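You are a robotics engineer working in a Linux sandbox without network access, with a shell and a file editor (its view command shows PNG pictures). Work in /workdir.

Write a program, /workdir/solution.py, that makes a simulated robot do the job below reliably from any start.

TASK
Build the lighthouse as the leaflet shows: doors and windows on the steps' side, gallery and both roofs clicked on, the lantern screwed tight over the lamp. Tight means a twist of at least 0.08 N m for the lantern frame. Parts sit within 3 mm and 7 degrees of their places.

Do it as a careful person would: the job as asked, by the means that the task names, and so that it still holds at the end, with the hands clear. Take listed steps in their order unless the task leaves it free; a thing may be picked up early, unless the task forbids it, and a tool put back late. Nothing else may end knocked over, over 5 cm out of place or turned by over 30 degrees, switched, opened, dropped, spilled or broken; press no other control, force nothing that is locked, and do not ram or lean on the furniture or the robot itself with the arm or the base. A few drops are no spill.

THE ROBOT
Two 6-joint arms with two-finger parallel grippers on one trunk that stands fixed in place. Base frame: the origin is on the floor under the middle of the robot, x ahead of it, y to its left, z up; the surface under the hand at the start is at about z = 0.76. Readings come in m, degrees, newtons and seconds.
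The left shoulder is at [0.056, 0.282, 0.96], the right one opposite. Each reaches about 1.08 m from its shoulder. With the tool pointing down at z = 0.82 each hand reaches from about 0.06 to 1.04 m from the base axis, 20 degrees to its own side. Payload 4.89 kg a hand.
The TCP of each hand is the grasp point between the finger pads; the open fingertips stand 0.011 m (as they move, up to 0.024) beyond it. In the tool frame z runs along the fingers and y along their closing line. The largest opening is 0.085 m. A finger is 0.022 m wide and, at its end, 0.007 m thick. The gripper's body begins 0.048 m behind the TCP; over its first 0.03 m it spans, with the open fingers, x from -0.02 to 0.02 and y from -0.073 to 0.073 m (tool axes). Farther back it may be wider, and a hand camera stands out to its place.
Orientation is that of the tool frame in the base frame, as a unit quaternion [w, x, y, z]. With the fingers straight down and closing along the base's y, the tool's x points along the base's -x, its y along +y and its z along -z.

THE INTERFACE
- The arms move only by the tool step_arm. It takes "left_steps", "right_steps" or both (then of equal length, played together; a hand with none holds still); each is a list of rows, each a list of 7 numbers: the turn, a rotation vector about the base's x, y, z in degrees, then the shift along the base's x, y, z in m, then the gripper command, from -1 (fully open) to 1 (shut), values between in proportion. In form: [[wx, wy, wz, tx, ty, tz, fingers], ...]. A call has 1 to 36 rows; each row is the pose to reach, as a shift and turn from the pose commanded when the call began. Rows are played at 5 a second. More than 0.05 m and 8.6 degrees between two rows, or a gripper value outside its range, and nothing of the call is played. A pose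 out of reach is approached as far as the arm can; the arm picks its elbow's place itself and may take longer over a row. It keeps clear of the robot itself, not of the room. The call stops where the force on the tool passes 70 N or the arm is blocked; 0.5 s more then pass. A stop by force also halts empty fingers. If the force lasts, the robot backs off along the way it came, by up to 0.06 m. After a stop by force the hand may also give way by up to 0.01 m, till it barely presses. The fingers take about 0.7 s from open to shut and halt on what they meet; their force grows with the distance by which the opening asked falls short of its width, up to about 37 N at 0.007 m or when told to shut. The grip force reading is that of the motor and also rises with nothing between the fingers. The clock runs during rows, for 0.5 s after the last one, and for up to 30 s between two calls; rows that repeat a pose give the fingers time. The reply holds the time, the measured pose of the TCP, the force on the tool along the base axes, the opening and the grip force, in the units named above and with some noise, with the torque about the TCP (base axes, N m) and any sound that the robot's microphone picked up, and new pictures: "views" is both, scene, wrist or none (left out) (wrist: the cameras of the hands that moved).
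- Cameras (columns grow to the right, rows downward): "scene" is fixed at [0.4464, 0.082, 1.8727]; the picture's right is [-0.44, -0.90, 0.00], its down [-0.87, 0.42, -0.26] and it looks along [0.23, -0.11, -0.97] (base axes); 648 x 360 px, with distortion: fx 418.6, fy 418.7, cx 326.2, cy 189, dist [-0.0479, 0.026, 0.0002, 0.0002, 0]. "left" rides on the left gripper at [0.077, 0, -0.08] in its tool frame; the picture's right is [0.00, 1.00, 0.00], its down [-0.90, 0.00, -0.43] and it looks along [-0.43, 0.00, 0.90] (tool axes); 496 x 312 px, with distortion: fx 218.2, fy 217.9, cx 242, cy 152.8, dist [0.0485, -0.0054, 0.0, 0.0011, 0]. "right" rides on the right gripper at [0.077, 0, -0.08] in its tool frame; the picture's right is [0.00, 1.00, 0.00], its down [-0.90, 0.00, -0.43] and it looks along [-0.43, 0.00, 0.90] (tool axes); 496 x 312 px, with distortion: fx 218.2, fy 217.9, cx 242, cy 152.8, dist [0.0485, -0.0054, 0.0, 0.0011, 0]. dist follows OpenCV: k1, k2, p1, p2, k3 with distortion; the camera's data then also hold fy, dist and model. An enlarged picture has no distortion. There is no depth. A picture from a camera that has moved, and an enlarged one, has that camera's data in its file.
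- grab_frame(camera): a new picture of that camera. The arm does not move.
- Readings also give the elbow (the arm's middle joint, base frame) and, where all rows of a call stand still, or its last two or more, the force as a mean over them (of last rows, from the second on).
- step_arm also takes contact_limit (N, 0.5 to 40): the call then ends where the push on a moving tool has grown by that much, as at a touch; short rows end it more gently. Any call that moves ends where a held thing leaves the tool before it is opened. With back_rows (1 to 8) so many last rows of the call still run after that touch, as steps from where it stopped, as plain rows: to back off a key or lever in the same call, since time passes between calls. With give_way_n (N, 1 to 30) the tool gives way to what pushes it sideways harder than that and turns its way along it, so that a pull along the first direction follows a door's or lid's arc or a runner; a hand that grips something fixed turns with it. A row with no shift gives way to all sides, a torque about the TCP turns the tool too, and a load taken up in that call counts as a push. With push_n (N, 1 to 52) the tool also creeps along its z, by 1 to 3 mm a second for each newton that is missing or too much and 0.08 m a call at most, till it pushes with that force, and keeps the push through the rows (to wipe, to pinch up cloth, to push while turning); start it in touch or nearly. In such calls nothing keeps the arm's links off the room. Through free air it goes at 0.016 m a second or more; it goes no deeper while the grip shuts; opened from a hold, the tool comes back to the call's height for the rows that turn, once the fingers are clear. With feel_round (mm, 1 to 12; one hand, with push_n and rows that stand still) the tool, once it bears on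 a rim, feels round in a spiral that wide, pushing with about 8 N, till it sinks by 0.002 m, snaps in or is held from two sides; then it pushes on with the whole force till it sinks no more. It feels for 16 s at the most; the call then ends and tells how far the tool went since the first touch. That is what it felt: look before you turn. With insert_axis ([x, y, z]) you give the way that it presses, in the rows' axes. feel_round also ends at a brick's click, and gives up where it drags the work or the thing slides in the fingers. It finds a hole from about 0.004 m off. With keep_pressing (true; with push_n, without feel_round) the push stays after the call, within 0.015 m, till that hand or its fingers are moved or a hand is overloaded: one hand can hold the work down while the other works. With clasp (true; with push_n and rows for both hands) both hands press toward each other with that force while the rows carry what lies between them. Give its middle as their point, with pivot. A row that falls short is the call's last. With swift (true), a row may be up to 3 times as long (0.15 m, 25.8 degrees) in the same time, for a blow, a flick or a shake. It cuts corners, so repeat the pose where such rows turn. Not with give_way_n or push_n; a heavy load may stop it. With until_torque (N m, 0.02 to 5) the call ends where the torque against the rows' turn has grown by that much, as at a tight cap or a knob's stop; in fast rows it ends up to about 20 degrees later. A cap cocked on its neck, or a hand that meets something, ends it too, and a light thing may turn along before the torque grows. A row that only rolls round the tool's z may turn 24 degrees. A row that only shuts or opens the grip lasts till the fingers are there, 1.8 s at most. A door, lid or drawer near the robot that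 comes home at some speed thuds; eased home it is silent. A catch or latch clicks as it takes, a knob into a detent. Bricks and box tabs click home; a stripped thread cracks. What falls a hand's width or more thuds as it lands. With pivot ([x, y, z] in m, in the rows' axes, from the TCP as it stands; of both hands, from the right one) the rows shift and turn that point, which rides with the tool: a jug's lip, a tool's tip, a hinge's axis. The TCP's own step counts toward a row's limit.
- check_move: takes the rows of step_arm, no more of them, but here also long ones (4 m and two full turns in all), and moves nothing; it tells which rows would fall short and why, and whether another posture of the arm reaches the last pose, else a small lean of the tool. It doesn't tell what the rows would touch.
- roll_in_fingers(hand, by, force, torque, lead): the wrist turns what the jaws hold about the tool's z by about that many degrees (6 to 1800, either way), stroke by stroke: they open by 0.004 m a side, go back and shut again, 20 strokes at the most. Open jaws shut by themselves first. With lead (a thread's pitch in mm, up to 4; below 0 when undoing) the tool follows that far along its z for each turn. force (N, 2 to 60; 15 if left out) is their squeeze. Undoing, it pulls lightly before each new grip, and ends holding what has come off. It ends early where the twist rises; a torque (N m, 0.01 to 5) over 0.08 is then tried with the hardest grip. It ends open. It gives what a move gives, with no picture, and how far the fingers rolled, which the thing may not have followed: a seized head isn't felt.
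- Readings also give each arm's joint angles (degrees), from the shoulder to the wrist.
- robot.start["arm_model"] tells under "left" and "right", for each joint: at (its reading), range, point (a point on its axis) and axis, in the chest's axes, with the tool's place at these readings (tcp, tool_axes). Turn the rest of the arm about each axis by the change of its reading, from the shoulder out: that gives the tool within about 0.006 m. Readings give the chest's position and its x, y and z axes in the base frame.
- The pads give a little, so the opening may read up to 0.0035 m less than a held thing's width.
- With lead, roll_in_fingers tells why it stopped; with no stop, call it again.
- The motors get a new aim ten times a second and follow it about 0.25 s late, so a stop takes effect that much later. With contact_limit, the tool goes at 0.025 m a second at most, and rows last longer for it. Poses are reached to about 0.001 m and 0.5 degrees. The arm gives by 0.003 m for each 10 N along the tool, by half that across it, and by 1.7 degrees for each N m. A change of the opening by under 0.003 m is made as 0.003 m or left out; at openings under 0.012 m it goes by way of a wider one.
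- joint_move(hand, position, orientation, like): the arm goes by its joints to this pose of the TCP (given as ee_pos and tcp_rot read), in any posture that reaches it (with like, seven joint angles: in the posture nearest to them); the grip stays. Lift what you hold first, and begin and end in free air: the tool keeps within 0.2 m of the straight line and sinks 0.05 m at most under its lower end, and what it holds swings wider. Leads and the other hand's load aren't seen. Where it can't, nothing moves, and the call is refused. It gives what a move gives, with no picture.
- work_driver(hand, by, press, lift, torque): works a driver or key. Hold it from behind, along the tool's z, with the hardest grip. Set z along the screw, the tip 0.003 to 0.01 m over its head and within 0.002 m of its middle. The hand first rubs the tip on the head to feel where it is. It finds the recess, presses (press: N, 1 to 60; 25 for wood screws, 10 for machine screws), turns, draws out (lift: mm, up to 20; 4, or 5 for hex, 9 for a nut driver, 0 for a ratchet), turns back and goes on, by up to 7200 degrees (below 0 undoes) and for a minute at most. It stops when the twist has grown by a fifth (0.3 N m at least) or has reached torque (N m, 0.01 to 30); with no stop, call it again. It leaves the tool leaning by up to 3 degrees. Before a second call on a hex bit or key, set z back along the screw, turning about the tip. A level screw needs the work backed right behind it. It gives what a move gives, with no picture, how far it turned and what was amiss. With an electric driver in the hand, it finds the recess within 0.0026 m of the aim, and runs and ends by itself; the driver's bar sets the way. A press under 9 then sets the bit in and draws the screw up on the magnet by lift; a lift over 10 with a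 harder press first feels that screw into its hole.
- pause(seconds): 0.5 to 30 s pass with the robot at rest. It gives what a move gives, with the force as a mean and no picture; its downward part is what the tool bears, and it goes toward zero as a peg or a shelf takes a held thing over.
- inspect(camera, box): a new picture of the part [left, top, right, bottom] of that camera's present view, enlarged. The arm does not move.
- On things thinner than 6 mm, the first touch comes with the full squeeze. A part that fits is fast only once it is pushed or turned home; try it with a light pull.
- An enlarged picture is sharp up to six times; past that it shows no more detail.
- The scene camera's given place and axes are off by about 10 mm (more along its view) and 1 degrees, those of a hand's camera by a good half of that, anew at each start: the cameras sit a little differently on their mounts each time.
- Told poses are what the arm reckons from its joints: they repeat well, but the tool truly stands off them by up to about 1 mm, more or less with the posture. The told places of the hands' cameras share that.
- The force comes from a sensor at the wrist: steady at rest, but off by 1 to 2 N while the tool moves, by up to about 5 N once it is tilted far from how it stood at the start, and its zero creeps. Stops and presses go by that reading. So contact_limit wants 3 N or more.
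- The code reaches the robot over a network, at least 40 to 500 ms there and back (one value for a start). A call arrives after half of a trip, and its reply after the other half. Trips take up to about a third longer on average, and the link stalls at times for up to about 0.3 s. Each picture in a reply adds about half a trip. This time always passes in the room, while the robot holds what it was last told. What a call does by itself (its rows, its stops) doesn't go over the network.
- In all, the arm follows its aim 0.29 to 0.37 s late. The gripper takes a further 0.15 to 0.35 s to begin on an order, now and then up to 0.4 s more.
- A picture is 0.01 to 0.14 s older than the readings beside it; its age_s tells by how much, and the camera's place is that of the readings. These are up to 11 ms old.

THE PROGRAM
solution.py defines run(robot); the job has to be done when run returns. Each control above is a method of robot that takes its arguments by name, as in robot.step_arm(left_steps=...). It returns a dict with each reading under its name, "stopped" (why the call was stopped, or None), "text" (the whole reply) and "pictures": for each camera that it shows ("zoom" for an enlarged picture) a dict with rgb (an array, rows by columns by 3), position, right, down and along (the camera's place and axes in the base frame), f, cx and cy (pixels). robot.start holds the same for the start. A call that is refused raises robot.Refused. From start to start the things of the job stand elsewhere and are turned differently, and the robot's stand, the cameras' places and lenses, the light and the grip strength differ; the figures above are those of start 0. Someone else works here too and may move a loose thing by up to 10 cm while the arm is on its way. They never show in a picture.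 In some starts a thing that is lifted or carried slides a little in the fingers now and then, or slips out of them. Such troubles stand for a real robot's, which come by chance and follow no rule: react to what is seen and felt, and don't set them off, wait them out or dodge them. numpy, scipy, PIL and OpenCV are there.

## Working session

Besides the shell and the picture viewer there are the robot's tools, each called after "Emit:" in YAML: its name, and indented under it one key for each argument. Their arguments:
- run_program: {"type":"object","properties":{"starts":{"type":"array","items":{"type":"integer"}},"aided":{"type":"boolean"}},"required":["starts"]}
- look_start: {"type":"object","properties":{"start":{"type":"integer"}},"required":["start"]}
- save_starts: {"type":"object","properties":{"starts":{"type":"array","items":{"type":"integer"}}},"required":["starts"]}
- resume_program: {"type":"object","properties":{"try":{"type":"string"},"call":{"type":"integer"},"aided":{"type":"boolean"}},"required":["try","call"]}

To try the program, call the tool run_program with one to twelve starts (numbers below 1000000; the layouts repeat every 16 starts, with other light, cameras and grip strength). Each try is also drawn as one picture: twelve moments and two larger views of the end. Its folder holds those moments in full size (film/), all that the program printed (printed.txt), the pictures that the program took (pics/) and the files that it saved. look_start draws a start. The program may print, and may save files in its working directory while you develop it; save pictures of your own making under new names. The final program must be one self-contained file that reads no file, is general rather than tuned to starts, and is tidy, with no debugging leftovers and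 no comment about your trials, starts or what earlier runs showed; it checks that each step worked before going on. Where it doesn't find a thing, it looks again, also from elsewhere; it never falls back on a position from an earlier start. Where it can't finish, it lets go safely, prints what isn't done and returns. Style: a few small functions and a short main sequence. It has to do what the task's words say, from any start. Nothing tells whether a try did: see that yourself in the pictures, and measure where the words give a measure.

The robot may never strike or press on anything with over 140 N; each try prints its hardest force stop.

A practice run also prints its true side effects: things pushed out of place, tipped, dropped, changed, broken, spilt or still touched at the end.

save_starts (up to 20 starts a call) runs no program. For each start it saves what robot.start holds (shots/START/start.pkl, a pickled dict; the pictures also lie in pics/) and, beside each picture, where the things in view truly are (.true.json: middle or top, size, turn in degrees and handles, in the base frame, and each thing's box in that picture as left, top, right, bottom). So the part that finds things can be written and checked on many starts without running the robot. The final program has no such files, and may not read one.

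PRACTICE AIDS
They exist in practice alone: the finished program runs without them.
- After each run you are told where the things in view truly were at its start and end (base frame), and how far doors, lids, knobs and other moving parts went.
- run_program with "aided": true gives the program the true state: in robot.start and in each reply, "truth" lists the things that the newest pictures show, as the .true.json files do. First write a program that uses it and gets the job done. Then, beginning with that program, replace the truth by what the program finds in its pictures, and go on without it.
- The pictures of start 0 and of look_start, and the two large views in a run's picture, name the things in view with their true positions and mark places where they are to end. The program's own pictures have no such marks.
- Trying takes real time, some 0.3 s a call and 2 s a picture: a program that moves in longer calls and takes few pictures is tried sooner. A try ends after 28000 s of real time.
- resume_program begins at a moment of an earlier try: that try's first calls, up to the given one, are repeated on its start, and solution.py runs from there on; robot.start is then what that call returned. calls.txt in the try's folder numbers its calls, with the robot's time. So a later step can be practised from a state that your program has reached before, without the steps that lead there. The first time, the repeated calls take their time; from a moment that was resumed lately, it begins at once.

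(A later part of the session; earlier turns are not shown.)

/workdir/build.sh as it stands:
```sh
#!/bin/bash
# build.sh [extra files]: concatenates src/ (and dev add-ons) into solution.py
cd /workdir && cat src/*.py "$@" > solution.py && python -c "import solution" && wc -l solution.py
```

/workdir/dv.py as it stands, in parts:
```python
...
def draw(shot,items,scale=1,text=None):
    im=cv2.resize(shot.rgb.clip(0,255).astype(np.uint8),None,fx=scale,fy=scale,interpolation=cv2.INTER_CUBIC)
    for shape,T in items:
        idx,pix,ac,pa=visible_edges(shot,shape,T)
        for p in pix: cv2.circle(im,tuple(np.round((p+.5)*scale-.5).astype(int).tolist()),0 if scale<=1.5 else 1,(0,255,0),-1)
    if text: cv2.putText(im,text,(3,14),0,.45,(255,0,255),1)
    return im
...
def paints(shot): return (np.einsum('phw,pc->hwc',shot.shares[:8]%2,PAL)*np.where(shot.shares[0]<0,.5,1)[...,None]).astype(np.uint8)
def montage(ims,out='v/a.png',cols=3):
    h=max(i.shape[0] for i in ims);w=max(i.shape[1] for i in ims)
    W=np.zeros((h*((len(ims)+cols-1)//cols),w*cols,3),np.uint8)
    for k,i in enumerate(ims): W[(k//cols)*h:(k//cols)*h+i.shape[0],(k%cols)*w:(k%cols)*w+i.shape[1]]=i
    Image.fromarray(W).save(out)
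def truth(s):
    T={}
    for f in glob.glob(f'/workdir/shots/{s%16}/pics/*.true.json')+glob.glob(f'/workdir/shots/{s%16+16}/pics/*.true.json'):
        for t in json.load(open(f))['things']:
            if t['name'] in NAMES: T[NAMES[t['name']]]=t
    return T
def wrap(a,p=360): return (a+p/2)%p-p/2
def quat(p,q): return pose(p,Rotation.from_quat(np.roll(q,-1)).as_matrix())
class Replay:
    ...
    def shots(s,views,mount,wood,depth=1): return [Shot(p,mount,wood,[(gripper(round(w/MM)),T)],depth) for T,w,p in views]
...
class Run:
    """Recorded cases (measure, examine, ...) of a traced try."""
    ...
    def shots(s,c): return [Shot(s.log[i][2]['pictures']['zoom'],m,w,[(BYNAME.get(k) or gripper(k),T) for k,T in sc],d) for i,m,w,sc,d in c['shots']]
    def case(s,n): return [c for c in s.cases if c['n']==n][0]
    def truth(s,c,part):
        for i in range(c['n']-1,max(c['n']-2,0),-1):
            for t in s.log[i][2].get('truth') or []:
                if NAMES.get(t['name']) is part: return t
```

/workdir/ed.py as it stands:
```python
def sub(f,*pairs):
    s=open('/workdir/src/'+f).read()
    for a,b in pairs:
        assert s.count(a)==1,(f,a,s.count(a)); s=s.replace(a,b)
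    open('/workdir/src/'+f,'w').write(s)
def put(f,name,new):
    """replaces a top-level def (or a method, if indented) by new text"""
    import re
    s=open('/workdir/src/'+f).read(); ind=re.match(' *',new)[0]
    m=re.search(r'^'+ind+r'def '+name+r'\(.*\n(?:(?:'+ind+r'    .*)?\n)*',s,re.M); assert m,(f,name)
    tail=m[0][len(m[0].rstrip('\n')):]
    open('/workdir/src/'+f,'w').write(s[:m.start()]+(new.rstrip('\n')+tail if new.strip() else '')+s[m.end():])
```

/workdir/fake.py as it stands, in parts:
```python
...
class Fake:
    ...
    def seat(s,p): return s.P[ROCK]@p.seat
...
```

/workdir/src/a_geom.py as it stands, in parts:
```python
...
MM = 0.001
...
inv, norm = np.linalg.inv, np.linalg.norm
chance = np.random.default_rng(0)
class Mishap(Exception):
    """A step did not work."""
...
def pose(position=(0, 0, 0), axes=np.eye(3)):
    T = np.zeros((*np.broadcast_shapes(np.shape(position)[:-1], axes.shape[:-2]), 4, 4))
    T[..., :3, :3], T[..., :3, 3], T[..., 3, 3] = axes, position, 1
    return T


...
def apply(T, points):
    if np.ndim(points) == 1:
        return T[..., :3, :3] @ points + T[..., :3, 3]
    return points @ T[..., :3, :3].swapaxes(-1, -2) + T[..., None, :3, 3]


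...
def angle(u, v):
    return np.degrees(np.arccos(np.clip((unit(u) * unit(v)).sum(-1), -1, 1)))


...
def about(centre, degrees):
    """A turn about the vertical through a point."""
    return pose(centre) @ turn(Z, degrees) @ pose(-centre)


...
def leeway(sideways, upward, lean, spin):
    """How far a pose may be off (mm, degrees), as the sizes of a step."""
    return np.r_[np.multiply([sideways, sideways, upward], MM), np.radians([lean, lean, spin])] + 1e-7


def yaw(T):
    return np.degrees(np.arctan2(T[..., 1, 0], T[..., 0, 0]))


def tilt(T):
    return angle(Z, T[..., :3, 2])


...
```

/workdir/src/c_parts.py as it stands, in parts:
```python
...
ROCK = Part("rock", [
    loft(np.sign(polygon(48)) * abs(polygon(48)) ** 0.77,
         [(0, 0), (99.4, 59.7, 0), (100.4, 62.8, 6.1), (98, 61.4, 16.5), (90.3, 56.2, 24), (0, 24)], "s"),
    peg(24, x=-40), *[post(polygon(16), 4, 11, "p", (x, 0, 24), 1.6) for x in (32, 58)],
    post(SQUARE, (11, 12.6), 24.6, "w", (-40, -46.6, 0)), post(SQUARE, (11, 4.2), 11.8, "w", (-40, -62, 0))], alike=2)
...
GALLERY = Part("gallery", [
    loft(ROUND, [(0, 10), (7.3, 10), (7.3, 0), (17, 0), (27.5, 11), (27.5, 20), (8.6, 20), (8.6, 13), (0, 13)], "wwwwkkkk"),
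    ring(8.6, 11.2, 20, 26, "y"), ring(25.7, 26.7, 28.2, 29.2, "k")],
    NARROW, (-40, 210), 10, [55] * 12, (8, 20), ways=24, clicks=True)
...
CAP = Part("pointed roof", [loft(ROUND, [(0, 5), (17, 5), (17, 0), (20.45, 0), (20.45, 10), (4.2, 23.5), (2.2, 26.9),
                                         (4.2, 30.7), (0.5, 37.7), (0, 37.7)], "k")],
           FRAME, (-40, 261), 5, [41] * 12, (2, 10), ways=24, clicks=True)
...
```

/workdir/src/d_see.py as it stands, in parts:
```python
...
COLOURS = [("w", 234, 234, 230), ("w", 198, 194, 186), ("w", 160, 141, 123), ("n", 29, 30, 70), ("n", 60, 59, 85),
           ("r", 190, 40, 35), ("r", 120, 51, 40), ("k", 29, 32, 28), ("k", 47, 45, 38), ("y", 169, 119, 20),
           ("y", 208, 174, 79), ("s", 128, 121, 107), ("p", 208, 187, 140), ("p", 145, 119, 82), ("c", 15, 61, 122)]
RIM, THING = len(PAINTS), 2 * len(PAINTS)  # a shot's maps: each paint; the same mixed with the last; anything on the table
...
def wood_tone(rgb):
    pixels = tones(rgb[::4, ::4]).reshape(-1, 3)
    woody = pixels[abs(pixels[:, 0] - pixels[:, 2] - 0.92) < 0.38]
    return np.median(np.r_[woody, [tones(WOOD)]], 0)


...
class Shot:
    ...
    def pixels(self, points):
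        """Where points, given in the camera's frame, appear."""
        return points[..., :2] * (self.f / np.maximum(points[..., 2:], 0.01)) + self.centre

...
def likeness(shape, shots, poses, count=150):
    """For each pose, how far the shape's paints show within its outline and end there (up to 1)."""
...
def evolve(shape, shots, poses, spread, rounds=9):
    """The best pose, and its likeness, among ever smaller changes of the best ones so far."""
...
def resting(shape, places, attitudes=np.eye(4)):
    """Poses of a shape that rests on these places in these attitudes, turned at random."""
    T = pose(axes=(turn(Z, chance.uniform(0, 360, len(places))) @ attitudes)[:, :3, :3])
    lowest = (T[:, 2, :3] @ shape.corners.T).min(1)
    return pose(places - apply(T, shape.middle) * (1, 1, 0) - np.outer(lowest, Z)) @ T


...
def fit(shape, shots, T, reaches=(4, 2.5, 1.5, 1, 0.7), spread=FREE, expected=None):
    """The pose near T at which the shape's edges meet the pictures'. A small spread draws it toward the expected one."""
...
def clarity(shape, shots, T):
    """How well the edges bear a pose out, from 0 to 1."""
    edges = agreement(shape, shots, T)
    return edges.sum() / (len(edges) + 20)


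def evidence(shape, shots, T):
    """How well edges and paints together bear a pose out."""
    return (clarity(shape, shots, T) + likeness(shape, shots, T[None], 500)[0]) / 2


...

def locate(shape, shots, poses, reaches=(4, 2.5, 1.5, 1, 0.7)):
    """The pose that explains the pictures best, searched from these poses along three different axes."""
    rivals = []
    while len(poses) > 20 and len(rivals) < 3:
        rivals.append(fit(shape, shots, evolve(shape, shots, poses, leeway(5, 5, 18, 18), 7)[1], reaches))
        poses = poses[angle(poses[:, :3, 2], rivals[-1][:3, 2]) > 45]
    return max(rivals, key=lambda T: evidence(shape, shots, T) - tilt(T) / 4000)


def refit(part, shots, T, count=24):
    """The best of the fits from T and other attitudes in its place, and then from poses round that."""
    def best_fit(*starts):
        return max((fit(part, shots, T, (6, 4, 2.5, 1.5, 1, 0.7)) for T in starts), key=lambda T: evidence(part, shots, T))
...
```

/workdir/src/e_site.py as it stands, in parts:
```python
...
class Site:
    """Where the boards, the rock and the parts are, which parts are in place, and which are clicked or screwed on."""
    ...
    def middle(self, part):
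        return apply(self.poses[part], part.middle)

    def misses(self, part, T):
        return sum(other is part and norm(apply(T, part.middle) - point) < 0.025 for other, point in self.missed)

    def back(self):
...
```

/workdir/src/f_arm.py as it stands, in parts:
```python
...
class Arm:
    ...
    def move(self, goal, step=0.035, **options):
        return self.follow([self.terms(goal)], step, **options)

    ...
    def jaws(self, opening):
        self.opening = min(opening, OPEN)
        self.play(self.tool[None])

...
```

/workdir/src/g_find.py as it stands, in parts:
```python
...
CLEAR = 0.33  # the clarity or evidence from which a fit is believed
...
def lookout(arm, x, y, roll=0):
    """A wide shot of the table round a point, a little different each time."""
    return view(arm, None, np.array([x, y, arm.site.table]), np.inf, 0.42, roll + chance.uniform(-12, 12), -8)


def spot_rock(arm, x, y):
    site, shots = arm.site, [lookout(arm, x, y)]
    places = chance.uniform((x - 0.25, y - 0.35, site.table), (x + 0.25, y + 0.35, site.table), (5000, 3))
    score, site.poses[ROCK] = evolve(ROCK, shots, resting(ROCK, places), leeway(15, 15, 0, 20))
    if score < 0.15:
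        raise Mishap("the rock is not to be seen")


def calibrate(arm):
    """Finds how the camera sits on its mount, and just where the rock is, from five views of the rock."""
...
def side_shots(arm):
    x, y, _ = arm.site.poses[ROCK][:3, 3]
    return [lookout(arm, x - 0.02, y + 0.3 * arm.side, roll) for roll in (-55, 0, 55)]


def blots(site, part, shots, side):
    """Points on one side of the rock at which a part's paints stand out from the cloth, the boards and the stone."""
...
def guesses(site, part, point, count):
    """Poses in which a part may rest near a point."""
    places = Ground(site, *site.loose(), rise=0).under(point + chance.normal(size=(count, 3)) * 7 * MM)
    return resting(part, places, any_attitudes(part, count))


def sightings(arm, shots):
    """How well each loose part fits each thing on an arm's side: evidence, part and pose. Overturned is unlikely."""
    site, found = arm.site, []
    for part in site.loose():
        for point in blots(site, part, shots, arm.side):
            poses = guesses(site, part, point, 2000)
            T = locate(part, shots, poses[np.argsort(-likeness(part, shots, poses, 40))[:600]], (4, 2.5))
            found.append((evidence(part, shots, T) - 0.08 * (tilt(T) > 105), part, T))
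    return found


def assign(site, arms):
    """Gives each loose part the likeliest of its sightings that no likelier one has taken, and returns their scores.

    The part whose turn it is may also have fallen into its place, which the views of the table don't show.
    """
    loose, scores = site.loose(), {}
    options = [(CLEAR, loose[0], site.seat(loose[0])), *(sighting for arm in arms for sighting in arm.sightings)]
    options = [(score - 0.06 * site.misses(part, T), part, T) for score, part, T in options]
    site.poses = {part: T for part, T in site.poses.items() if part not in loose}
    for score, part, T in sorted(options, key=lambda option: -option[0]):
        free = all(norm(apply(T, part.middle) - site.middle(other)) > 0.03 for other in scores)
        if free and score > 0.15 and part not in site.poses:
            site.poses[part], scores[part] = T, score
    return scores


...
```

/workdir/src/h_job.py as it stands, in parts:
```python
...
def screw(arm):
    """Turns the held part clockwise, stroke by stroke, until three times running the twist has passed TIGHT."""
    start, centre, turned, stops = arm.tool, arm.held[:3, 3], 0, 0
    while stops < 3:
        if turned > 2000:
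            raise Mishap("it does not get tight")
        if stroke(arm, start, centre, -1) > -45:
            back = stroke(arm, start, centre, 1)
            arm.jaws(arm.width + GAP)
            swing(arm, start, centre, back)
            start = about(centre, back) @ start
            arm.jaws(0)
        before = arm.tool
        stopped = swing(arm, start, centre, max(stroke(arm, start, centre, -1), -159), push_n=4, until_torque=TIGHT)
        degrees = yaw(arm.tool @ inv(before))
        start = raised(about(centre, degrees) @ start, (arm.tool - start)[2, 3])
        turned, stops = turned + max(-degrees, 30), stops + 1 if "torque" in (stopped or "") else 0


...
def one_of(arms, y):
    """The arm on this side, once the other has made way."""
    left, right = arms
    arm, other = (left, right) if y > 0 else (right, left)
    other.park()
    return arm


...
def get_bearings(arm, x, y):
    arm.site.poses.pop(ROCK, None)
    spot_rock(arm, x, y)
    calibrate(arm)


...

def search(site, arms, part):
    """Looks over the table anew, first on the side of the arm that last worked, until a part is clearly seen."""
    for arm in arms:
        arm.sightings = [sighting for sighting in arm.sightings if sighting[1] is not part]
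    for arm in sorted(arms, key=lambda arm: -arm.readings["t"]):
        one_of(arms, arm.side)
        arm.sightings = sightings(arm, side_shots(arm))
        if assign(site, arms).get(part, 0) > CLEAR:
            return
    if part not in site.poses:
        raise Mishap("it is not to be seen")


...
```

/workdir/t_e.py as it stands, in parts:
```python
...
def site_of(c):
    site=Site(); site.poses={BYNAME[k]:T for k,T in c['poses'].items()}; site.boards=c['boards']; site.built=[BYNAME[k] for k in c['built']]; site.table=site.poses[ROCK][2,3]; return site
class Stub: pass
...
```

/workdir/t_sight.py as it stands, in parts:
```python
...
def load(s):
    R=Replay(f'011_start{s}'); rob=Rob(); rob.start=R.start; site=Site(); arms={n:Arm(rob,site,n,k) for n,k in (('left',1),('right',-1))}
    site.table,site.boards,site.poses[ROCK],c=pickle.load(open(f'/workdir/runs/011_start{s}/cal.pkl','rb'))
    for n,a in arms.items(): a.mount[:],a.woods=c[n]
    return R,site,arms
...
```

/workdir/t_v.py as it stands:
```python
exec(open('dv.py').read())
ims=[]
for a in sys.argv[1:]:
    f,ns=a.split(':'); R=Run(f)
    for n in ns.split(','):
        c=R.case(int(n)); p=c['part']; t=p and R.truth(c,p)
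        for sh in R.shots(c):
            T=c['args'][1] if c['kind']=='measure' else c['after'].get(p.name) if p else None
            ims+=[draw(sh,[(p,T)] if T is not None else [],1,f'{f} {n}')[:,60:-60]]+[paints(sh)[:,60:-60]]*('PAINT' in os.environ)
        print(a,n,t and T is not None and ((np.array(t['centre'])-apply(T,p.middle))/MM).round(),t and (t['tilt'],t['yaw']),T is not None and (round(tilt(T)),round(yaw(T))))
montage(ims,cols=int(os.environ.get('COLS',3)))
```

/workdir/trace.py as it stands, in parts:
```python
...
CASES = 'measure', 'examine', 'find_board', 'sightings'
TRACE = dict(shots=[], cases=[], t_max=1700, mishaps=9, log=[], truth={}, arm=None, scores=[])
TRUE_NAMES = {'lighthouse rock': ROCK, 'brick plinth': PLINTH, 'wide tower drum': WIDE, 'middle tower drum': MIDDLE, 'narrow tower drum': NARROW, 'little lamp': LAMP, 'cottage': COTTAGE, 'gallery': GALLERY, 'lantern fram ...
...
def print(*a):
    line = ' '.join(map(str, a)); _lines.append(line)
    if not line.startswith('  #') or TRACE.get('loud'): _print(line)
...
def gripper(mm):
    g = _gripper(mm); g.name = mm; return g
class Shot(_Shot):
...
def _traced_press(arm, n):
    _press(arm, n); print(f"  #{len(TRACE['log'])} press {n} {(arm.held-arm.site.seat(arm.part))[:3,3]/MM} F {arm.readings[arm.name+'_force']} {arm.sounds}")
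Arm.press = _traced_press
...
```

View /workdir/v/b.png

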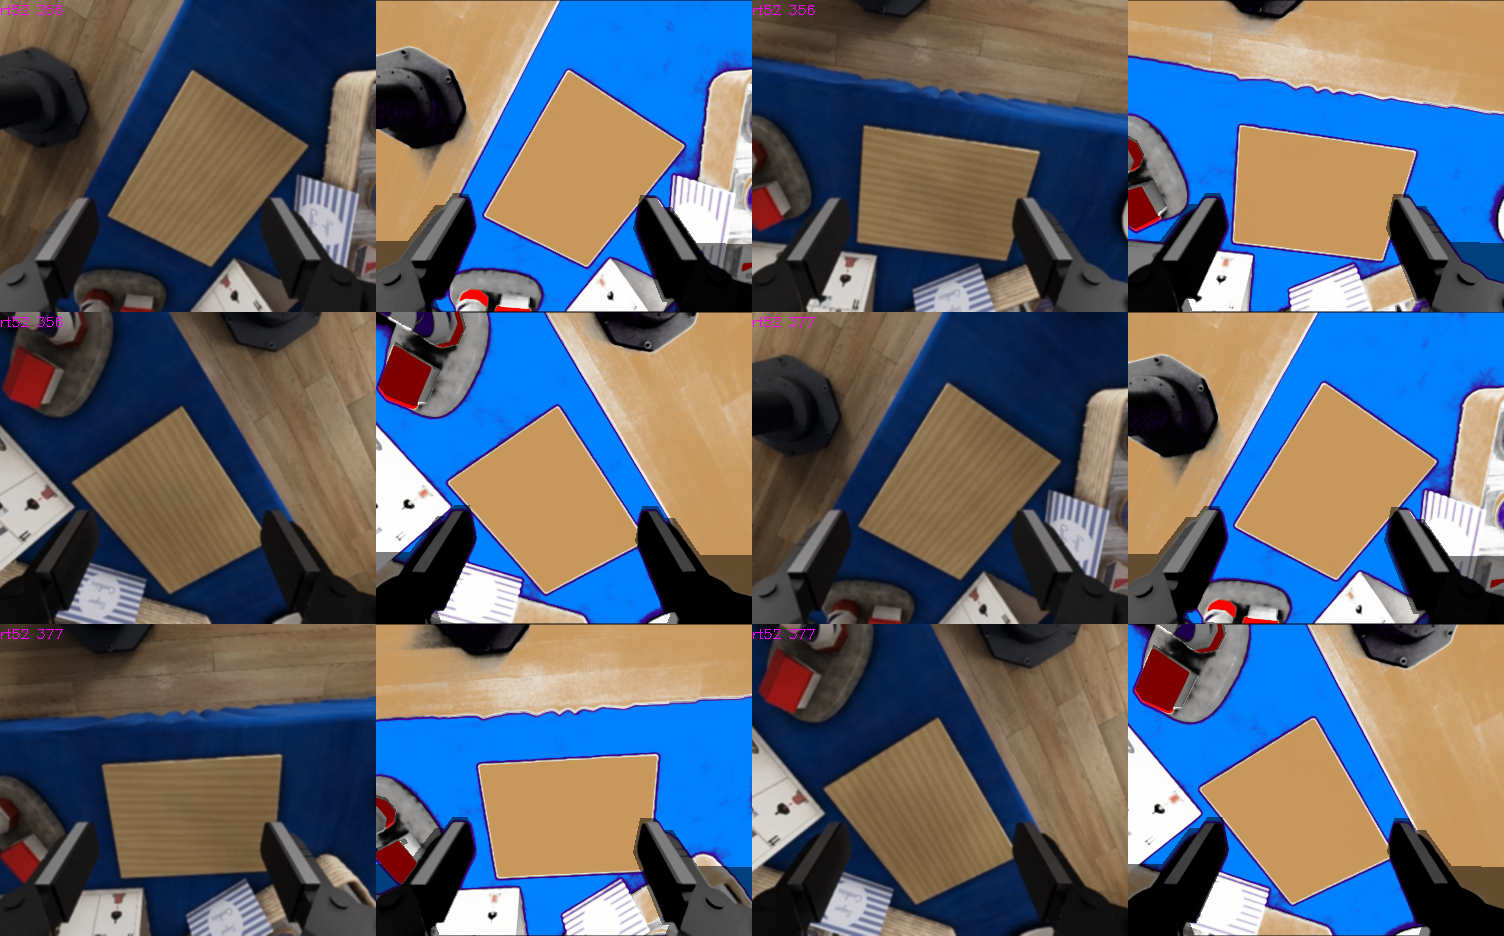

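View /workdir/v/a.png

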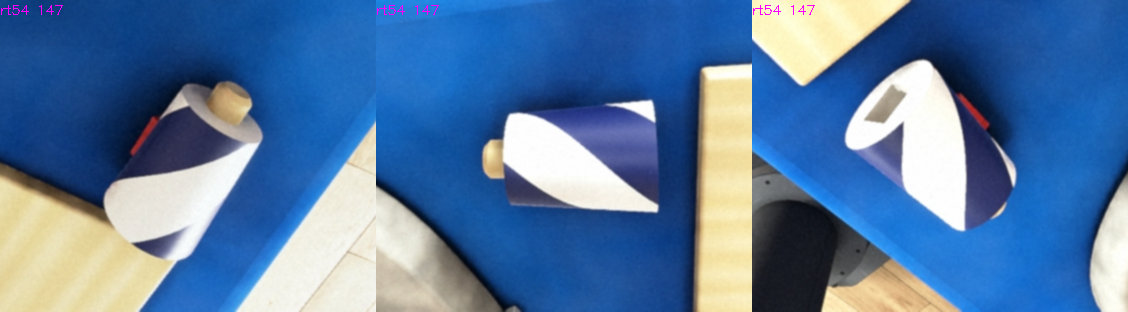

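```bash
cd /workdir && export OMP_NUM_THREADS=1 && PAINT=1 COLS=4 python t_v.py 017_start52:349,370; sed -n 1,30p t_e.py
```

```text
017_start52:349,370 349 None None False
017_start52:349,370 370 None None False
exec(open('dv.py').read())
def site_of(c):
    site=Site(); site.poses={BYNAME[k]:T for k,T in c['poses'].items()}; site.boards=c['boards']; site.built=[BYNAME[k] for k in c['built']]; site.table=site.poses[ROCK][2,3]; return site
class Stub: pass
def rerun(R,c):
    global view,posture
    p=c['part']; a=Stub(); a.site=site_of(c); a.side=1; a.tool=c['tool']; sh=R.shots(c); q=list(sh)
    view=lambda *k: q.pop(0); got=[]
    global front_found
    ff=front_found
    def keep(*k): got.append(ff(*k)); return got[-1]
    front_found=keep
    try: examine(a,p); ok='ok'
    except Mishap as e: ok=str(e)[:9]
    finally: front_found=ff
    return sh,ok,*got[-1]
if __name__=='__main__':
  for f in sys.argv[2:]:
    f,_,ns=f.partition(':'); R=Run(f)
    for c in R.cases:
        if c['kind']!='examine' or not any(k in c['part'].name for k in sys.argv[1].split(',')) or len(c['shots'])!=3 or (ns and str(c['n']) not in ns.split(',')): continue
        p=c['part']; t0=time.time(); sh,ok,T,lead=rerun(R,c); t=R.truth(c,p); target=apply(c['poses'][p.name],p.middle)
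        there=t and norm(t['centre']-target)<.025; d=(np.array(t['centre'])-apply(T,p.middle))/MM if t else np.full(3,99.)
        good=there and norm(d[:2])<2.5 and abs(d[2])<(8 if p is LAMP else 3.5) and abs(wrap(tilt(T)-t['tilt']))<4
        ev=np.array([evidence(p,[s],T) for s in sh])
        print('GOOD' if good else 'WRONG' if there else 'absent',ok,f[2:3],f[-2:],c['n'],p.name[:9].replace(' ','_'),d.round(1),round(tilt(T)),t and t['tilt'],ev,'cl %.2f lead %.0f %.0fs'%(clarity(p,sh,T),lead,time.time()-t0),flush=True)
```

View /workdir/v/a.png

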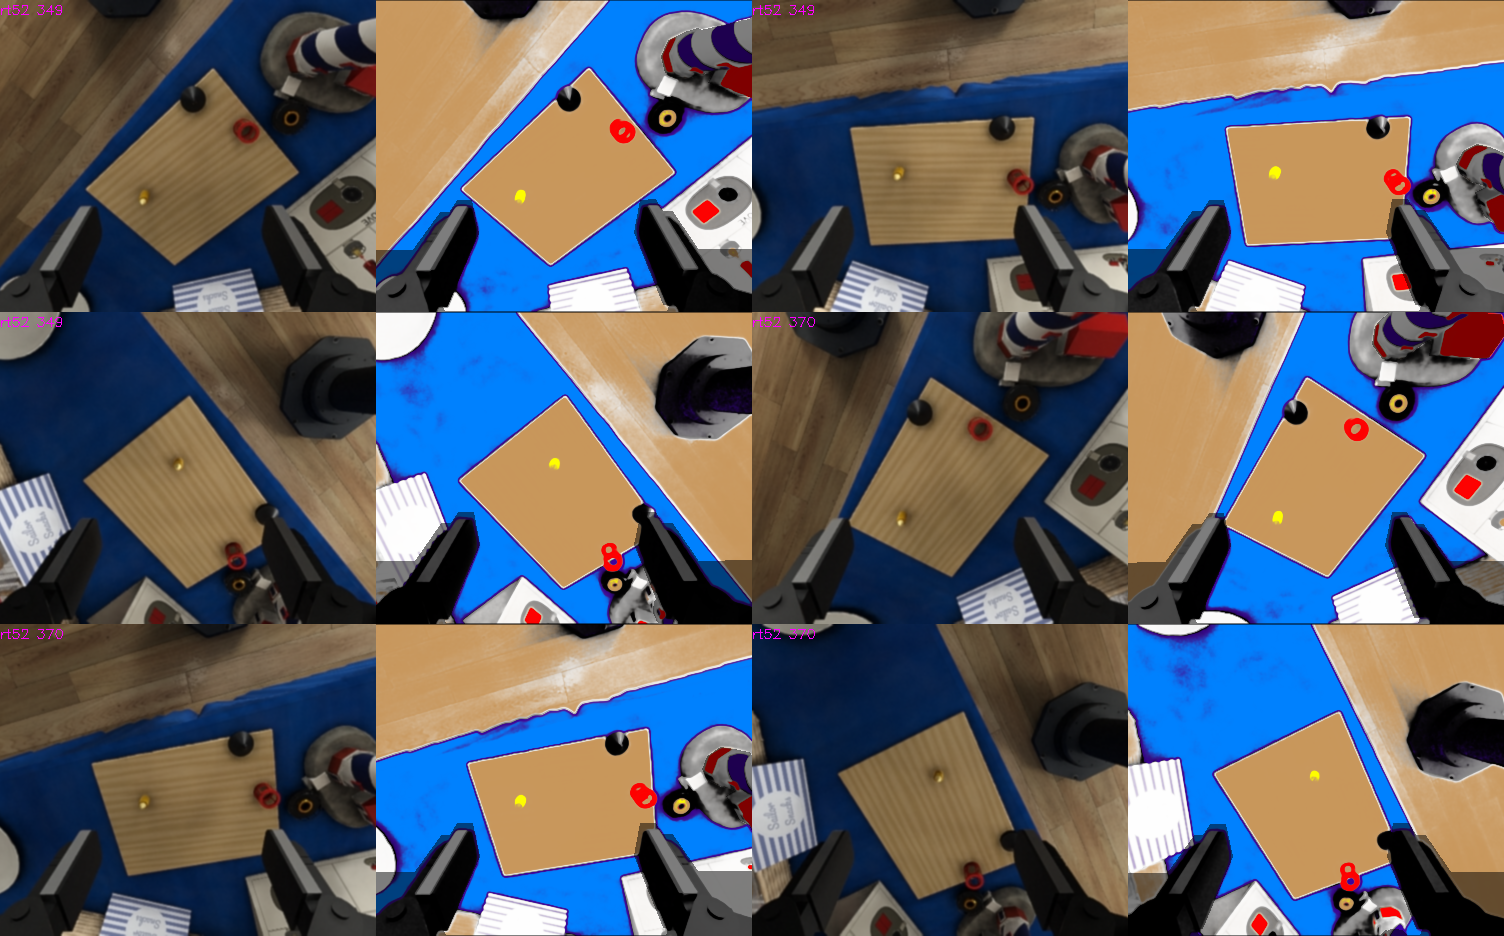

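```bash
cd /workdir && export OMP_NUM_THREADS=1 && cat > t_52.py <<'E'
_n=__name__; __name__='x'; exec(open('t_e.py').read()); __name__=_n
R=Run('017_start52'); true=np.array([0.689,-0.105,0.774])
for n in (349,370,391):
    c=R.case(n); a=Stub(); a.site=site_of(c); a.side=-1; sh=R.shots(c)
    print(n,'wood',c['shots'][0][2],[wood_tone(R.log[s[0]][2]['pictures']['zoom']['rgb']) for s in c['shots']])
    for p in (GALLERY,CAP):
        print(p.name,'blots',[(b[:2]*100).round().astype(int).tolist() for b in blots(a.site,p,sh,-1)])
    print([(round(s,2),p.name[:3],(apply(T,p.middle)*100).round().astype(int).tolist(),round(tilt(T))) for s,p,T in sightings(a,sh) if p in (GALLERY,CAP)])
    T=fit(GALLERY,sh,pose([.689,-.105,.76])); print('true',T[:3,3],tilt(T),clarity(GALLERY,sh,T),likeness(GALLERY,sh,T[None],500))
print(np.bincount(GALLERY.paint[GALLERY.face]))
E
python t_52.py
```

```text
349 wood [-0.44 -0.75 -1.23] [array([-0.68, -0.98, -1.44], dtype=float32), array([-0.33, -0.63, -1.12], dtype=float32), array([-0.08, -0.42, -0.92], dtype=float32)]
gallery blots [[56, -20], [84, -21], [83, 8], [82, -50], [67, -9], [84, -8], [84, -3], [67, -3]]
pointed roof blots [[56, -20], [68, -12], [70, -8]]
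[(np.float64(0.15), 'gal', [55, -19, 78], 34), (np.float64(0.13), 'gal', [84, -21, 78], 133), (np.float64(0.17), 'gal', [85, 7, 79], 128), (np.float64(0.19), 'gal', [83, -50, 78], 132), (np.float64(0.18), 'gal', [68, -11, 79], 24), (np.float64(0.14), 'gal', [86, -6, 77], 131), (np.float64(0.16), 'gal', [84, -4, 79], 127), (np.float64(0.16), 'gal', [65, -3, 80], 43), (np.float64(0.24), 'poi', [55, -20, 79], 117), (np.float64(0.27), 'poi', [68, -10, 78], 73), (np.float64(0.28), 'poi', [69, -9, 78], 98)]
true [ 0.69 -0.1   0.76] 4.913221235003015 0.28453667501233204 [0.07]
370 wood [-0.42 -0.73 -1.21] [array([-0.53, -0.86, -1.35], dtype=float32), array([-0.63, -0.89, -1.33], dtype=float32), array([-0.29, -0.6 , -1.09], dtype=float32)]
gallery blots [[56, -20], [84, -21], [82, -50], [84, 7], [84, -3], [68, -2], [84, -8], [67, -9]]
pointed roof blots [[56, -20], [68, -12], [68, -2]]
[(np.float64(0.17), 'gal', [55, -20, 78], 16), (np.float64(0.14), 'gal', [85, -21, 78], 146), (np.float64(0.18), 'gal', [83, -50, 78], 138), (np.float64(0.2), 'gal', [84, 7, 79], 126), (np.float64(0.17), 'gal', [85, -3, 79], 134), (np.float64(0.15), 'gal', [70, -2, 81], 76), (np.float64(0.14), 'gal', [83, -6, 81], 137), (np.float64(0.18), 'gal', [69, -10, 78], 24), (np.float64(0.36), 'poi', [55, -19, 79], 99), (np.float64(0.25), 'poi', [67, -10, 78], 94), (np.float64(0.26), 'poi', [68, -4, 79], 90)]
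true [ 0.69 -0.1   0.76] 6.459388702794409 0.28022076144295077 [0.1]
391 wood [-0.43 -0.74 -1.23] [array([-0.64, -0.95, -1.44], dtype=float32), array([-0.57, -0.85, -1.29], dtype=float32), array([-0.22, -0.53, -1.03], dtype=float32)]
gallery blots [[56, -20], [84, -21], [84, 7], [82, -50], [67, -9], [68, -2], [84, -3]]
pointed roof blots [[56, -20], [68, -12]]
[(np.float64(0.18), 'gal', [55, -20, 78], 19), (np.float64(0.14), 'gal', [85, -21, 78], 146), (np.float64(0.16), 'gal', [84, 7, 79], 124), (np.float64(0.18), 'gal', [83, -50, 78], 142), (np.float64(0.2), 'gal', [69, -11, 79], 13), (np.float64(0.14), 'gal', [68, -2, 80], 46), (np.float64(0.16), 'gal', [85, -3, 78], 138), (np.float64(0.33), 'poi', [55, -19, 79], 97), (np.float64(0.21), 'poi', [67, -11, 78], 98)]
true [ 0.69 -0.1   0.76] 5.37303242819385 0.27452348584767206 [0.09]
[366   0   0 521 113]
```

```bash
cd /workdir && export OMP_NUM_THREADS=1 && cat > t_52.py <<'E'
_n=__name__; __name__='x'; exec(open('t_e.py').read()); __name__=_n
R=Run('017_start52'); ims=[]
c=R.case(349); sh=R.shots(c); T=pose([.689,-.105,.76])
for s in sh:
    u,v=s.pixels(apply(inv(s.camera),np.array([.689,-.105,.775]))).astype(int); box=np.s_[max(v-30,0):v+30,u-30:u+30]
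    big=lambda im: cv2.resize(im[box],None,fx=4,fy=4,interpolation=cv2.INTER_NEAREST)
    ims+=[big(np.clip(s.rgb*2,0,255).astype(np.uint8)),big(paints(s)),big(draw(s,[(GALLERY,T)]))]
    print(likeness(GALLERY,[s],T[None],500), s.rgb[v,u-24:u+24:3].round().astype(int).tolist())
montage(ims,cols=6)
E
python t_52.py
```

```text
[0.06] [[3, 18, 41], [2, 15, 35], [2, 12, 27], [7, 8, 12], [14, 13, 13], [12, 12, 11], [12, 10, 8], [56, 36, 12], [36, 19, 5], [5, 4, 2], [2, 1, 1], [50, 29, 9], [41, 26, 11], [14, 13, 11], [12, 13, 16], [9, 18, 33]]
[-0.04] [[124, 49, 42], [35, 14, 28], [5, 11, 25], [5, 8, 15], [14, 12, 13], [18, 16, 15], [16, 14, 12], [24, 16, 5], [81, 56, 20], [68, 46, 13], [60, 38, 11], [98, 64, 29], [25, 17, 10], [17, 15, 15], [11, 9, 8], [26, 23, 20]]
[-0.07] [[6, 29, 61], [7, 28, 59], [6, 24, 50], [3, 14, 29], [15, 16, 19], [17, 16, 15], [17, 15, 14], [25, 17, 8], [29, 14, 2], [56, 39, 12], [25, 17, 6], [17, 16, 14], [50, 49, 47], [35, 33, 29], [24, 21, 18], [63, 58, 50]]
```

View /workdir/v/a.png

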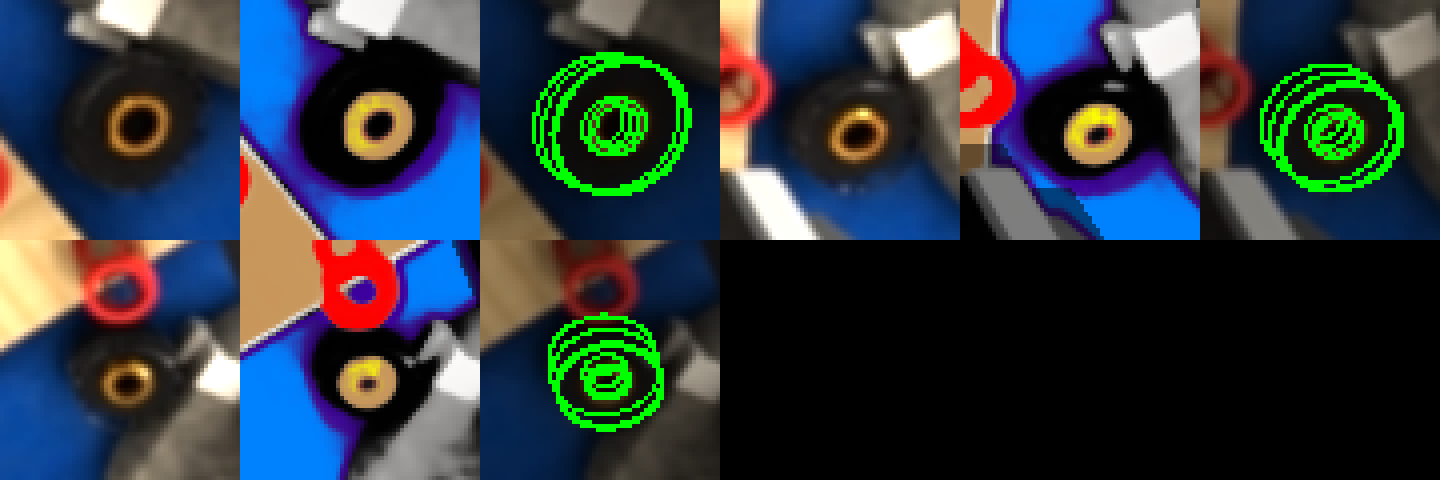

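```bash
cd /workdir && export OMP_NUM_THREADS=1 && cp -r src old/src_017 && cat > t_52.py <<'E'
_n=__name__; __name__='x'; exec(open('t_e.py').read()); __name__=_n
R=Run('017_start52'); base=list(COLOURS)
for extra in ([],[("c",17,44,75)],[("c",17,44,75),("y",110,80,30)],[("c",17,44,75),("c",19,37,55),("y",110,80,30)]):
  COLOURS[:]=base+extra; print(extra)
  for n in (349,370,391):
    c=R.case(n); a=Stub(); a.site=site_of(c); a.side=-1; sh=R.shots(c)
    T=fit(GALLERY,sh,pose([.689,-.105,.76]),(4,2.5)); U=fit(CAP,sh,pose([.556,-.192,.769]),(4,2.5))
    print(' true gal %.2f %.2f cap %.2f %.2f'%(clarity(GALLERY,sh,T),likeness(GALLERY,sh,T[None],500)[0],clarity(CAP,sh,U),likeness(CAP,sh,U[None],500)[0]),end=' ')
    print(*[f"{p.name[:3]}{s:.2f}{(apply(T,p.middle)[:2]*100).round().astype(int)}/{tilt(T):.0f}" for s,p,T in sorted(sightings(a,sh),key=lambda s:-s[0]) if p in (GALLERY,CAP)][:6])
E
python t_52.py
```

```text
[]
 true gal 0.28 0.07 cap 0.48 0.33 poi0.28[69 -9]/98 poi0.27[ 68 -10]/73 poi0.24[ 55 -20]/117 gal0.19[ 83 -50]/132 gal0.18[ 68 -11]/24 gal0.17[85  7]/128
 true gal 0.26 0.09 cap 0.51 0.38 poi0.36[ 55 -19]/99 poi0.26[68 -4]/90 poi0.25[ 67 -10]/94 gal0.20[84  7]/126 gal0.18[ 69 -10]/24 gal0.18[ 83 -50]/138
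 true gal 0.27 0.08 cap 0.51 0.40 poi0.33[ 55 -19]/97 poi0.21[ 67 -11]/98 gal0.20[ 69 -11]/13 gal0.18[ 83 -50]/142 gal0.18[ 55 -20]/19 gal0.16[85 -3]/138
[('c', 17, 44, 75)]
 true gal 0.27 0.16 cap 0.48 0.34 poi0.33[ 56 -19]/95 poi0.32[69 -9]/103 poi0.29[ 67 -11]/60 gal0.24[ 69 -10]/33 gal0.24[ 83 -50]/133 gal0.19[83  8]/123
 true gal 0.25 0.18 cap 0.51 0.39 poi0.37[ 56 -19]/99 poi0.30[69 -9]/101 poi0.28[68 -3]/90 poi0.25[ 68 -10]/66 gal0.23[ 69 -10]/21 gal0.22[ 83 -50]/132
 true gal 0.26 0.17 cap 0.51 0.41 poi0.38[ 56 -19]/100 poi0.29[70 -8]/97 poi0.27[ 68 -10]/81 gal0.24[ 69 -10]/12 gal0.21[ 83 -50]/135 gal0.18[ 55 -20]/21
[('c', 17, 44, 75), ('y', 110, 80, 30)]
 true gal 0.29 0.18 cap 0.48 0.34 poi0.33[ 55 -20]/101 poi0.32[69 -9]/104 gal0.26[84  7]/95 poi0.25[ 68 -11]/60 gal0.25[ 69 -10]/33 gal0.24[ 83 -50]/131
 true gal 0.28 0.21 cap 0.51 0.39 poi0.35[ 56 -19]/98 poi0.27[ 68 -10]/66 gal0.26[ 69 -10]/22 poi0.25[67 -3]/72 gal0.22[ 83 -50]/134 gal0.20[84  7]/126
 true gal 0.29 0.21 cap 0.51 0.41 poi0.34[ 55 -20]/90 gal0.26[ 69 -10]/10 poi0.21[ 69 -11]/61 gal0.21[ 83 -50]/138 gal0.18[ 55 -19]/44 gal0.17[84  7]/125
[('c', 17, 44, 75), ('c', 19, 37, 55), ('y', 110, 80, 30)]
 true gal 0.29 0.19 cap 0.48 0.34 poi0.34[ 55 -20]/98 poi0.34[69 -9]/98 gal0.26[ 69 -10]/33 poi0.24[ 69 -11]/50 gal0.22[ 83 -50]/136 gal0.20[85  8]/131
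 true gal 0.28 0.23 cap 0.51 0.39 poi0.34[ 55 -19]/96 poi0.28[ 69 -10]/64 gal0.26[ 69 -10]/23 poi0.23[68 -3]/74 gal0.22[ 83 -50]/135 gal0.19[85  7]/127
 true gal 0.28 0.24 cap 0.51 0.41 poi0.37[ 56 -19]/100 gal0.28[ 69 -10]/19 poi0.27[68 -9]/89 gal0.22[ 83 -50]/135 gal0.18[ 55 -20]/21 gal0.17[85 -3]/140
```

```bash
cd /workdir && export OMP_NUM_THREADS=1 && cat ed.py && cat > e.py <<'E'
from ed import *
sub('d_see',('''           ("y", 208, 174, 79), ("s", 128, 121, 107), ("p", 208, 187, 140), ("p", 145, 119, 82), ("c", 15, 61, 122)]''',
'''           ("y", 208, 174, 79), ("y", 110, 80, 30), ("s", 128, 121, 107), ("p", 208, 187, 140), ("p", 145, 119, 82),
           ("c", 15, 61, 122), ("c", 17, 44, 75)]'''))
put('d_see','locate','''def locate(shape, shots, poses, reaches=(4, 2.5, 1.5, 1, 0.7)):
    """The pose that explains the pictures best, searched from these poses: standing, and along three different axes."""
    def best_fit(poses, lean):
        return fit(shape, shots, evolve(shape, shots, poses, leeway(5, 5, lean, 18), 7)[1], reaches)

    poses = poses[np.argsort(-likeness(shape, shots, poses, 40))]
    rivals, poses = [best_fit(poses[tilt(poses) < 1][:200], 0)], poses[:600]
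    while len(poses) > 20 and len(rivals) < 4:
        rivals.append(best_fit(poses, 18))
        poses = poses[angle(poses[:, :3, 2], rivals[-1][:3, 2]) > 45]
    return max(rivals, key=lambda T: evidence(shape, shots, T) - tilt(T) / 4000)
''')
sub('g_find',('''            poses = guesses(site, part, point, 2000)
            T = locate(part, shots, poses[np.argsort(-likeness(part, shots, poses, 40))[:600]], (4, 2.5))
''','''            T = locate(part, shots, guesses(site, part, point, 2000), (4, 2.5))
'''))
put('g_find','spot_rock','''def spot_rock(arm, x, y):
    """Finds the rock roughly, in one wide shot round a point."""
    site, shots = arm.site, [lookout(arm, x, y)]
    batches = chance.uniform((x - 0.25, y - 0.35, site.table), (x + 0.25, y + 0.35, site.table), (8, 5000, 3))
    rivals = [evolve(ROCK, shots, resting(ROCK, places), leeway(15, 15, 0, 20)) for places in batches]
    score, site.poses[ROCK] = max(rivals, key=lambda rival: rival[0])
    if score < 0.15:
        raise Mishap("the rock is not to be seen")
''')
put('g_find','assign','''def assign(site, arms):
    """Gives each loose part the likeliest of its sightings that no likelier one has taken.

    The part whose turn it is may also have fallen into its place, which the views of the table don't show.
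    """
    loose, given = site.loose(), []
    options = [(CLEAR, loose[0], site.seat(loose[0])), *(sighting for arm in arms for sighting in arm.sightings)]
    options = [(score - 0.04 * site.doubt(part, T), part, T) for score, part, T in options]
    site.poses = {part: T for part, T in site.poses.items() if part not in loose}
    for score, part, T in sorted(options, key=lambda option: -option[0]):
        free = all(norm(apply(T, part.middle) - site.middle(other)) > 0.03 for other in given)
        if free and score > 0.15 and part not in given:
            site.poses[part] = T
            given.append(part)
''')
sub('e_site',('''    def misses(self, part, T):
        return sum(other is part and norm(apply(T, part.middle) - point) < 0.025 for other, point in self.missed)
''','''    def doubt(self, part, T):
        """How many more close looks have missed a part near this pose than elsewhere."""
        return sum(np.sign(0.025 - norm(apply(T, part.middle) - point)) for other, point in self.missed if other is part)
'''))
put('h_job','search','''def search(site, arms, part):
    """Looks over the table anew for a part."""
    for arm in arms:
        arm.sightings = sightings(arm, side_shots(one_of(arms, arm.side)))
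    assign(site, arms)
    if part not in site.poses:
        raise Mishap("it is not to be seen")
''')
sub('h_job',('''    arm.site.poses.pop(ROCK, None)
''','''    arm.site.poses.pop(ROCK, None)
    arm.mount[:] = np.eye(4)
'''),('''            start = about(centre, back) @ start
            arm.jaws(0)''','''            start = about(centre, back) @ start
            arm.move(start)  # pushing leaves the arm's aim deeper than the tool
            arm.jaws(0)'''),('< 12:','< 16:'))
E
python e.py && sed -i 's/{(arm.held-arm.site.seat(arm.part))\[:3,3\]\/MM} F/{arm.part and (arm.held-arm.site.seat(arm.part))[:3,3]\/MM} F/; s/t_max=1700, mishaps=9/t_max=2600, mishaps=16/' trace.py && ./build.sh trace.py && sed -i 's/^for extra in .*/for extra in ([],):/' t_52.py && python t_52.py
```

```text
def sub(f,*pairs):
    s=open('/workdir/src/'+f).read()
    for a,b in pairs:
        assert s.count(a)==1,(f,a,s.count(a)); s=s.replace(a,b)
    open('/workdir/src/'+f,'w').write(s)
def put(f,name,new):
    """replaces a top-level def (or a method, if indented) by new text"""
    import re
    s=open('/workdir/src/'+f).read(); ind=re.match(' *',new)[0]
    m=re.search(r'^'+ind+r'def '+name+r'\(.*\n(?:(?:'+ind+r'    .*)?\n)*',s,re.M); assert m,(f,name)
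    tail=m[0][len(m[0].rstrip('\n')):]
    open('/workdir/src/'+f,'w').write(s[:m.start()]+(new.rstrip('\n')+tail if new.strip() else '')+s[m.end():])Traceback (most recent call last):
  File "/workdir/e.py", line 2, in <module>
    sub('d_see',('''           ("y", 208, 174, 79), ("s", 128, 121, 107), ("p", 208, 187, 140), ("p", 145, 119, 82), ("c", 15, 61, 122)]''',
    ~~~^^^^^^^^^^^^^^^^^^^^^^^^^^^^^^^^^^^^^^^^^^^^^^^^^^^^^^^^^^^^^^^^^^^^^^^^^^^^^^^^^^^^^^^^^^^^^^^^^^^^^^^^^^^^^^^^^^^^^^^^^^^^^^^^^^^^^
    '''           ("y", 208, 174, 79), ("y", 110, 80, 30), ("s", 128, 121, 107), ("p", 208, 187, 140), ("p", 145, 119, 82),
    ^^^^^^^^^^^^^^^^^^^^^^^^^^^^^^^^^^^^^^^^^^^^^^^^^^^^^^^^^^^^^^^^^^^^^^^^^^^^^^^^^^^^^^^^^^^^^^^^^^^^^^^^^^^^^^^^^^^^^^^
               ("c", 15, 61, 122), ("c", 17, 44, 75)]'''))
               ^^^^^^^^^^^^^^^^^^^^^^^^^^^^^^^^^^^^^^^^^^^
  File "/workdir/ed.py", line 2, in sub
    s=open('/workdir/src/'+f).read()
      ~~~~^^^^^^^^^^^^^^^^^^^
FileNotFoundError: [Errno 2] No such file or directory: '/workdir/src/d_see'
```

```bash
cd /workdir && export OMP_NUM_THREADS=1 && sed -i "s|'/workdir/src/'+f|'/workdir/src/'+f.replace('.py','')+'.py'|g" ed.py && python e.py && sed -i 's/{(arm.held-arm.site.seat(arm.part))\[:3,3\]\/MM} F/{arm.part and (arm.held-arm.site.seat(arm.part))[:3,3]\/MM} F/; s/t_max=1700, mishaps=9/t_max=2600, mishaps=16/' trace.py && ./build.sh trace.py && sed -i 's/^for extra in .*/for extra in ([],):/' t_52.py && python t_52.py
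cat > t_c.py <<'E'
# rock spotting + calibration on the recorded first views of each arm, with several seeds
exec(open('dv.py').read())
class Stub: pass
for f in sys.argv[1:]:
    start,log=pickle.load(open(f'runs/{f}/log.pkl','rb')); last=start; V={'left':[],'right':[]}; t=truth(int(f.split('start')[1]))[ROCK]; row=[]
    for n,k,r in log[:70]:
        if n=='inspect': h=k['camera']; V[h].append((quat(last[h+'_ee_pos'],last[h+'_tcp_rot']),r['pictures']['zoom']))
        else: last=r
    for h in V:
        if not V[h]: continue
        for seed in range(3):
            a=Stub(); a.site=Site(); a.mount=np.eye(4); w=wood_tone(V[h][0][1]['rgb']); q=[Shot(p,a.mount,w,[(gripper(85),T)],.3) for T,p in V[h][:6]]
            lookout=view=lambda *k: q.pop(0)
            try:
                spot_rock(a,.7,0); s=f"{norm((a.site.middle(ROCK)-t['centre'])[:2])/MM:.0f}/{wrap(yaw(a.site.poses[ROCK])-t['yaw'],180):.0f}"
                if seed==0: calibrate(a); s+=f"->{norm((a.site.middle(ROCK)-t['centre'])[:2])/MM:.0f}/{wrap(yaw(a.site.poses[ROCK])-t['yaw']):.0f}"
            except Mishap as e: s=f'!!{e}'
            row.append(s)
    print(f,*row,flush=True)
E
ls runs | grep -E "^01[457]" | split -n r/2 - /tmp/l_; (python t_c.py $(cat /tmp/l_aa) > o1.txt 2>&1 &  python t_c.py $(cat /tmp/l_ab) > o2.txt 2>&1; wait) & sleep 500; cat o1.txt o2.txt
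```

```text
1421 solution.py
[]
 true gal 0.29 0.18 cap 0.48 0.34 poi0.44[ 55 -19]/3 poi0.30[70 -8]/98 poi0.27[ 68 -10]/96 gal0.25[ 69 -10]/36 gal0.23[ 83 -50]/130 gal0.19[ 86 -45]/129
 true gal 0.28 0.21 cap 0.51 0.39 poi0.47[ 55 -19]/4 gal0.26[ 69 -10]/3 poi0.25[68 -4]/89 poi0.25[ 68 -10]/65 gal0.22[ 83 -50]/134 gal0.19[ 55 -20]/7
 true gal 0.29 0.21 cap 0.51 0.41 poi0.47[ 55 -19]/3 gal0.26[ 69 -10]/19 poi0.24[ 68 -10]/63 gal0.22[ 83 -50]/133 gal0.19[ 55 -20]/8 gal0.17[85 -3]/140
014_start16 8/2->2/-0 7/2 7/2 7/0->1/-0 7/0 7/-0
014_start18 16/1->1/0 15/1 16/1 3/-0->0/-1 2/2 1/1
014_start20 4/1->1/0 4/-0 6/1 9/-1->0/-0 9/1 9/-0
014_start24 7/1->1/-1 7/1 7/1 6/0->0/-0 7/-1 6/-1
014_start28 3/1->1/-0 3/1 3/0 15/1->1/-0 15/1 15/2
014_start30 9/1->1/-0 8/1 9/1 6/0->0/-1 5/-0 6/1
015_start33 7/1->1/0 8/-0 8/1 5/0->1/1 5/0 5/-0
015_start35 4/1->1/-0 2/1 3/-0 7/3->1/0 5/4 5/4
015_start38 4/2->1/1 5/1 5/2 8/-0->0/0 9/-0 8/-0
015_start40 4/-0->1/-0 4/0 3/1 6/0->1/-1 5/0 6/-1
015_start43 9/0->1/0 5/-0 5/-0 6/-0->2/0 5/0 8/3
015_start45 5/1->1/-0 5/1 5/1 7/1->0/0 8/1 6/0
017_start49 5/2->1/0 6/2 5/2 1/1->1/-0 2/2 2/1
017_start52 3/1->1/1 3/2 3/3 2/0->0/0 2/1 3/0
017_start55 7/2->1/-0 7/2 5/-1 11/3->1/1 15/4 16/4
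017_start57 2/2->1/-0 2/1 2/1 3/-0->1/0 4/-1 4/0
017_start60 13/2->0/-1 13/2 14/1 6/2->0/-0 6/0 6/-0
017_start62 5/0->1/-0 5/0 6/2 6/-0->1/-1 6/-0 7/-0
014_start17 7/2->1/1 7/1 7/2 5/2->1/1 6/2 6/2
014_start19 5/0->2/-1 7/-0 6/-0 3/3->0/-0 3/3 4/3
014_start23 6/1->1/-1 8/-1 7/2 13/3->1/-0 11/3 14/3
014_start25 0/1->1/0 1/3 1/1 7/-0->0/0 6/-1 7/-2
014_start29 4/1->1/0 4/2 4/-0 8/1->1/0 9/2 7/2
014_start31 5/2->0/-0 3/2 4/3 14/2->1/-0 16/3 14/2
015_start34 11/1->1/1 13/2 13/2 4/0->1/0 5/0 4/0
015_start37 9/-0->1/-0 9/1 8/2 3/1->0/-0 4/-0 4/0
015_start39 3/1->1/-0 3/1 1/1 11/5->1/0 11/5 9/4
015_start42 16/-1->1/-1 15/0 16/-0 5/-1->1/0 4/-1 5/-0
015_start44 0/-1->1/-0 1/0 1/-0 6/-0->1/-1 6/0 4/1
015_start46 2/1->1/-0 2/1 3/1 2/0->1/-0 2/0 1/0
017_start51 6/1->0/-0 5/0 4/0 8/4->0/0 8/4 8/4
017_start54 7/3->1/0 7/-0 7/0 3/0->1/0 2/1 3/1
017_start56 6/1->1/-0 6/1 5/0 8/-3->1/-0 10/4 11/3
017_start59 8/-1->1/1 12/0 10/-1
017_start61 12/-1->1/-0 12/-1 12/-0 6/0->1/-0 6/0 5/1
017_start63 2/3->0/-1 3/2 3/3 6/1->0/-0 6/1 5/-1
```

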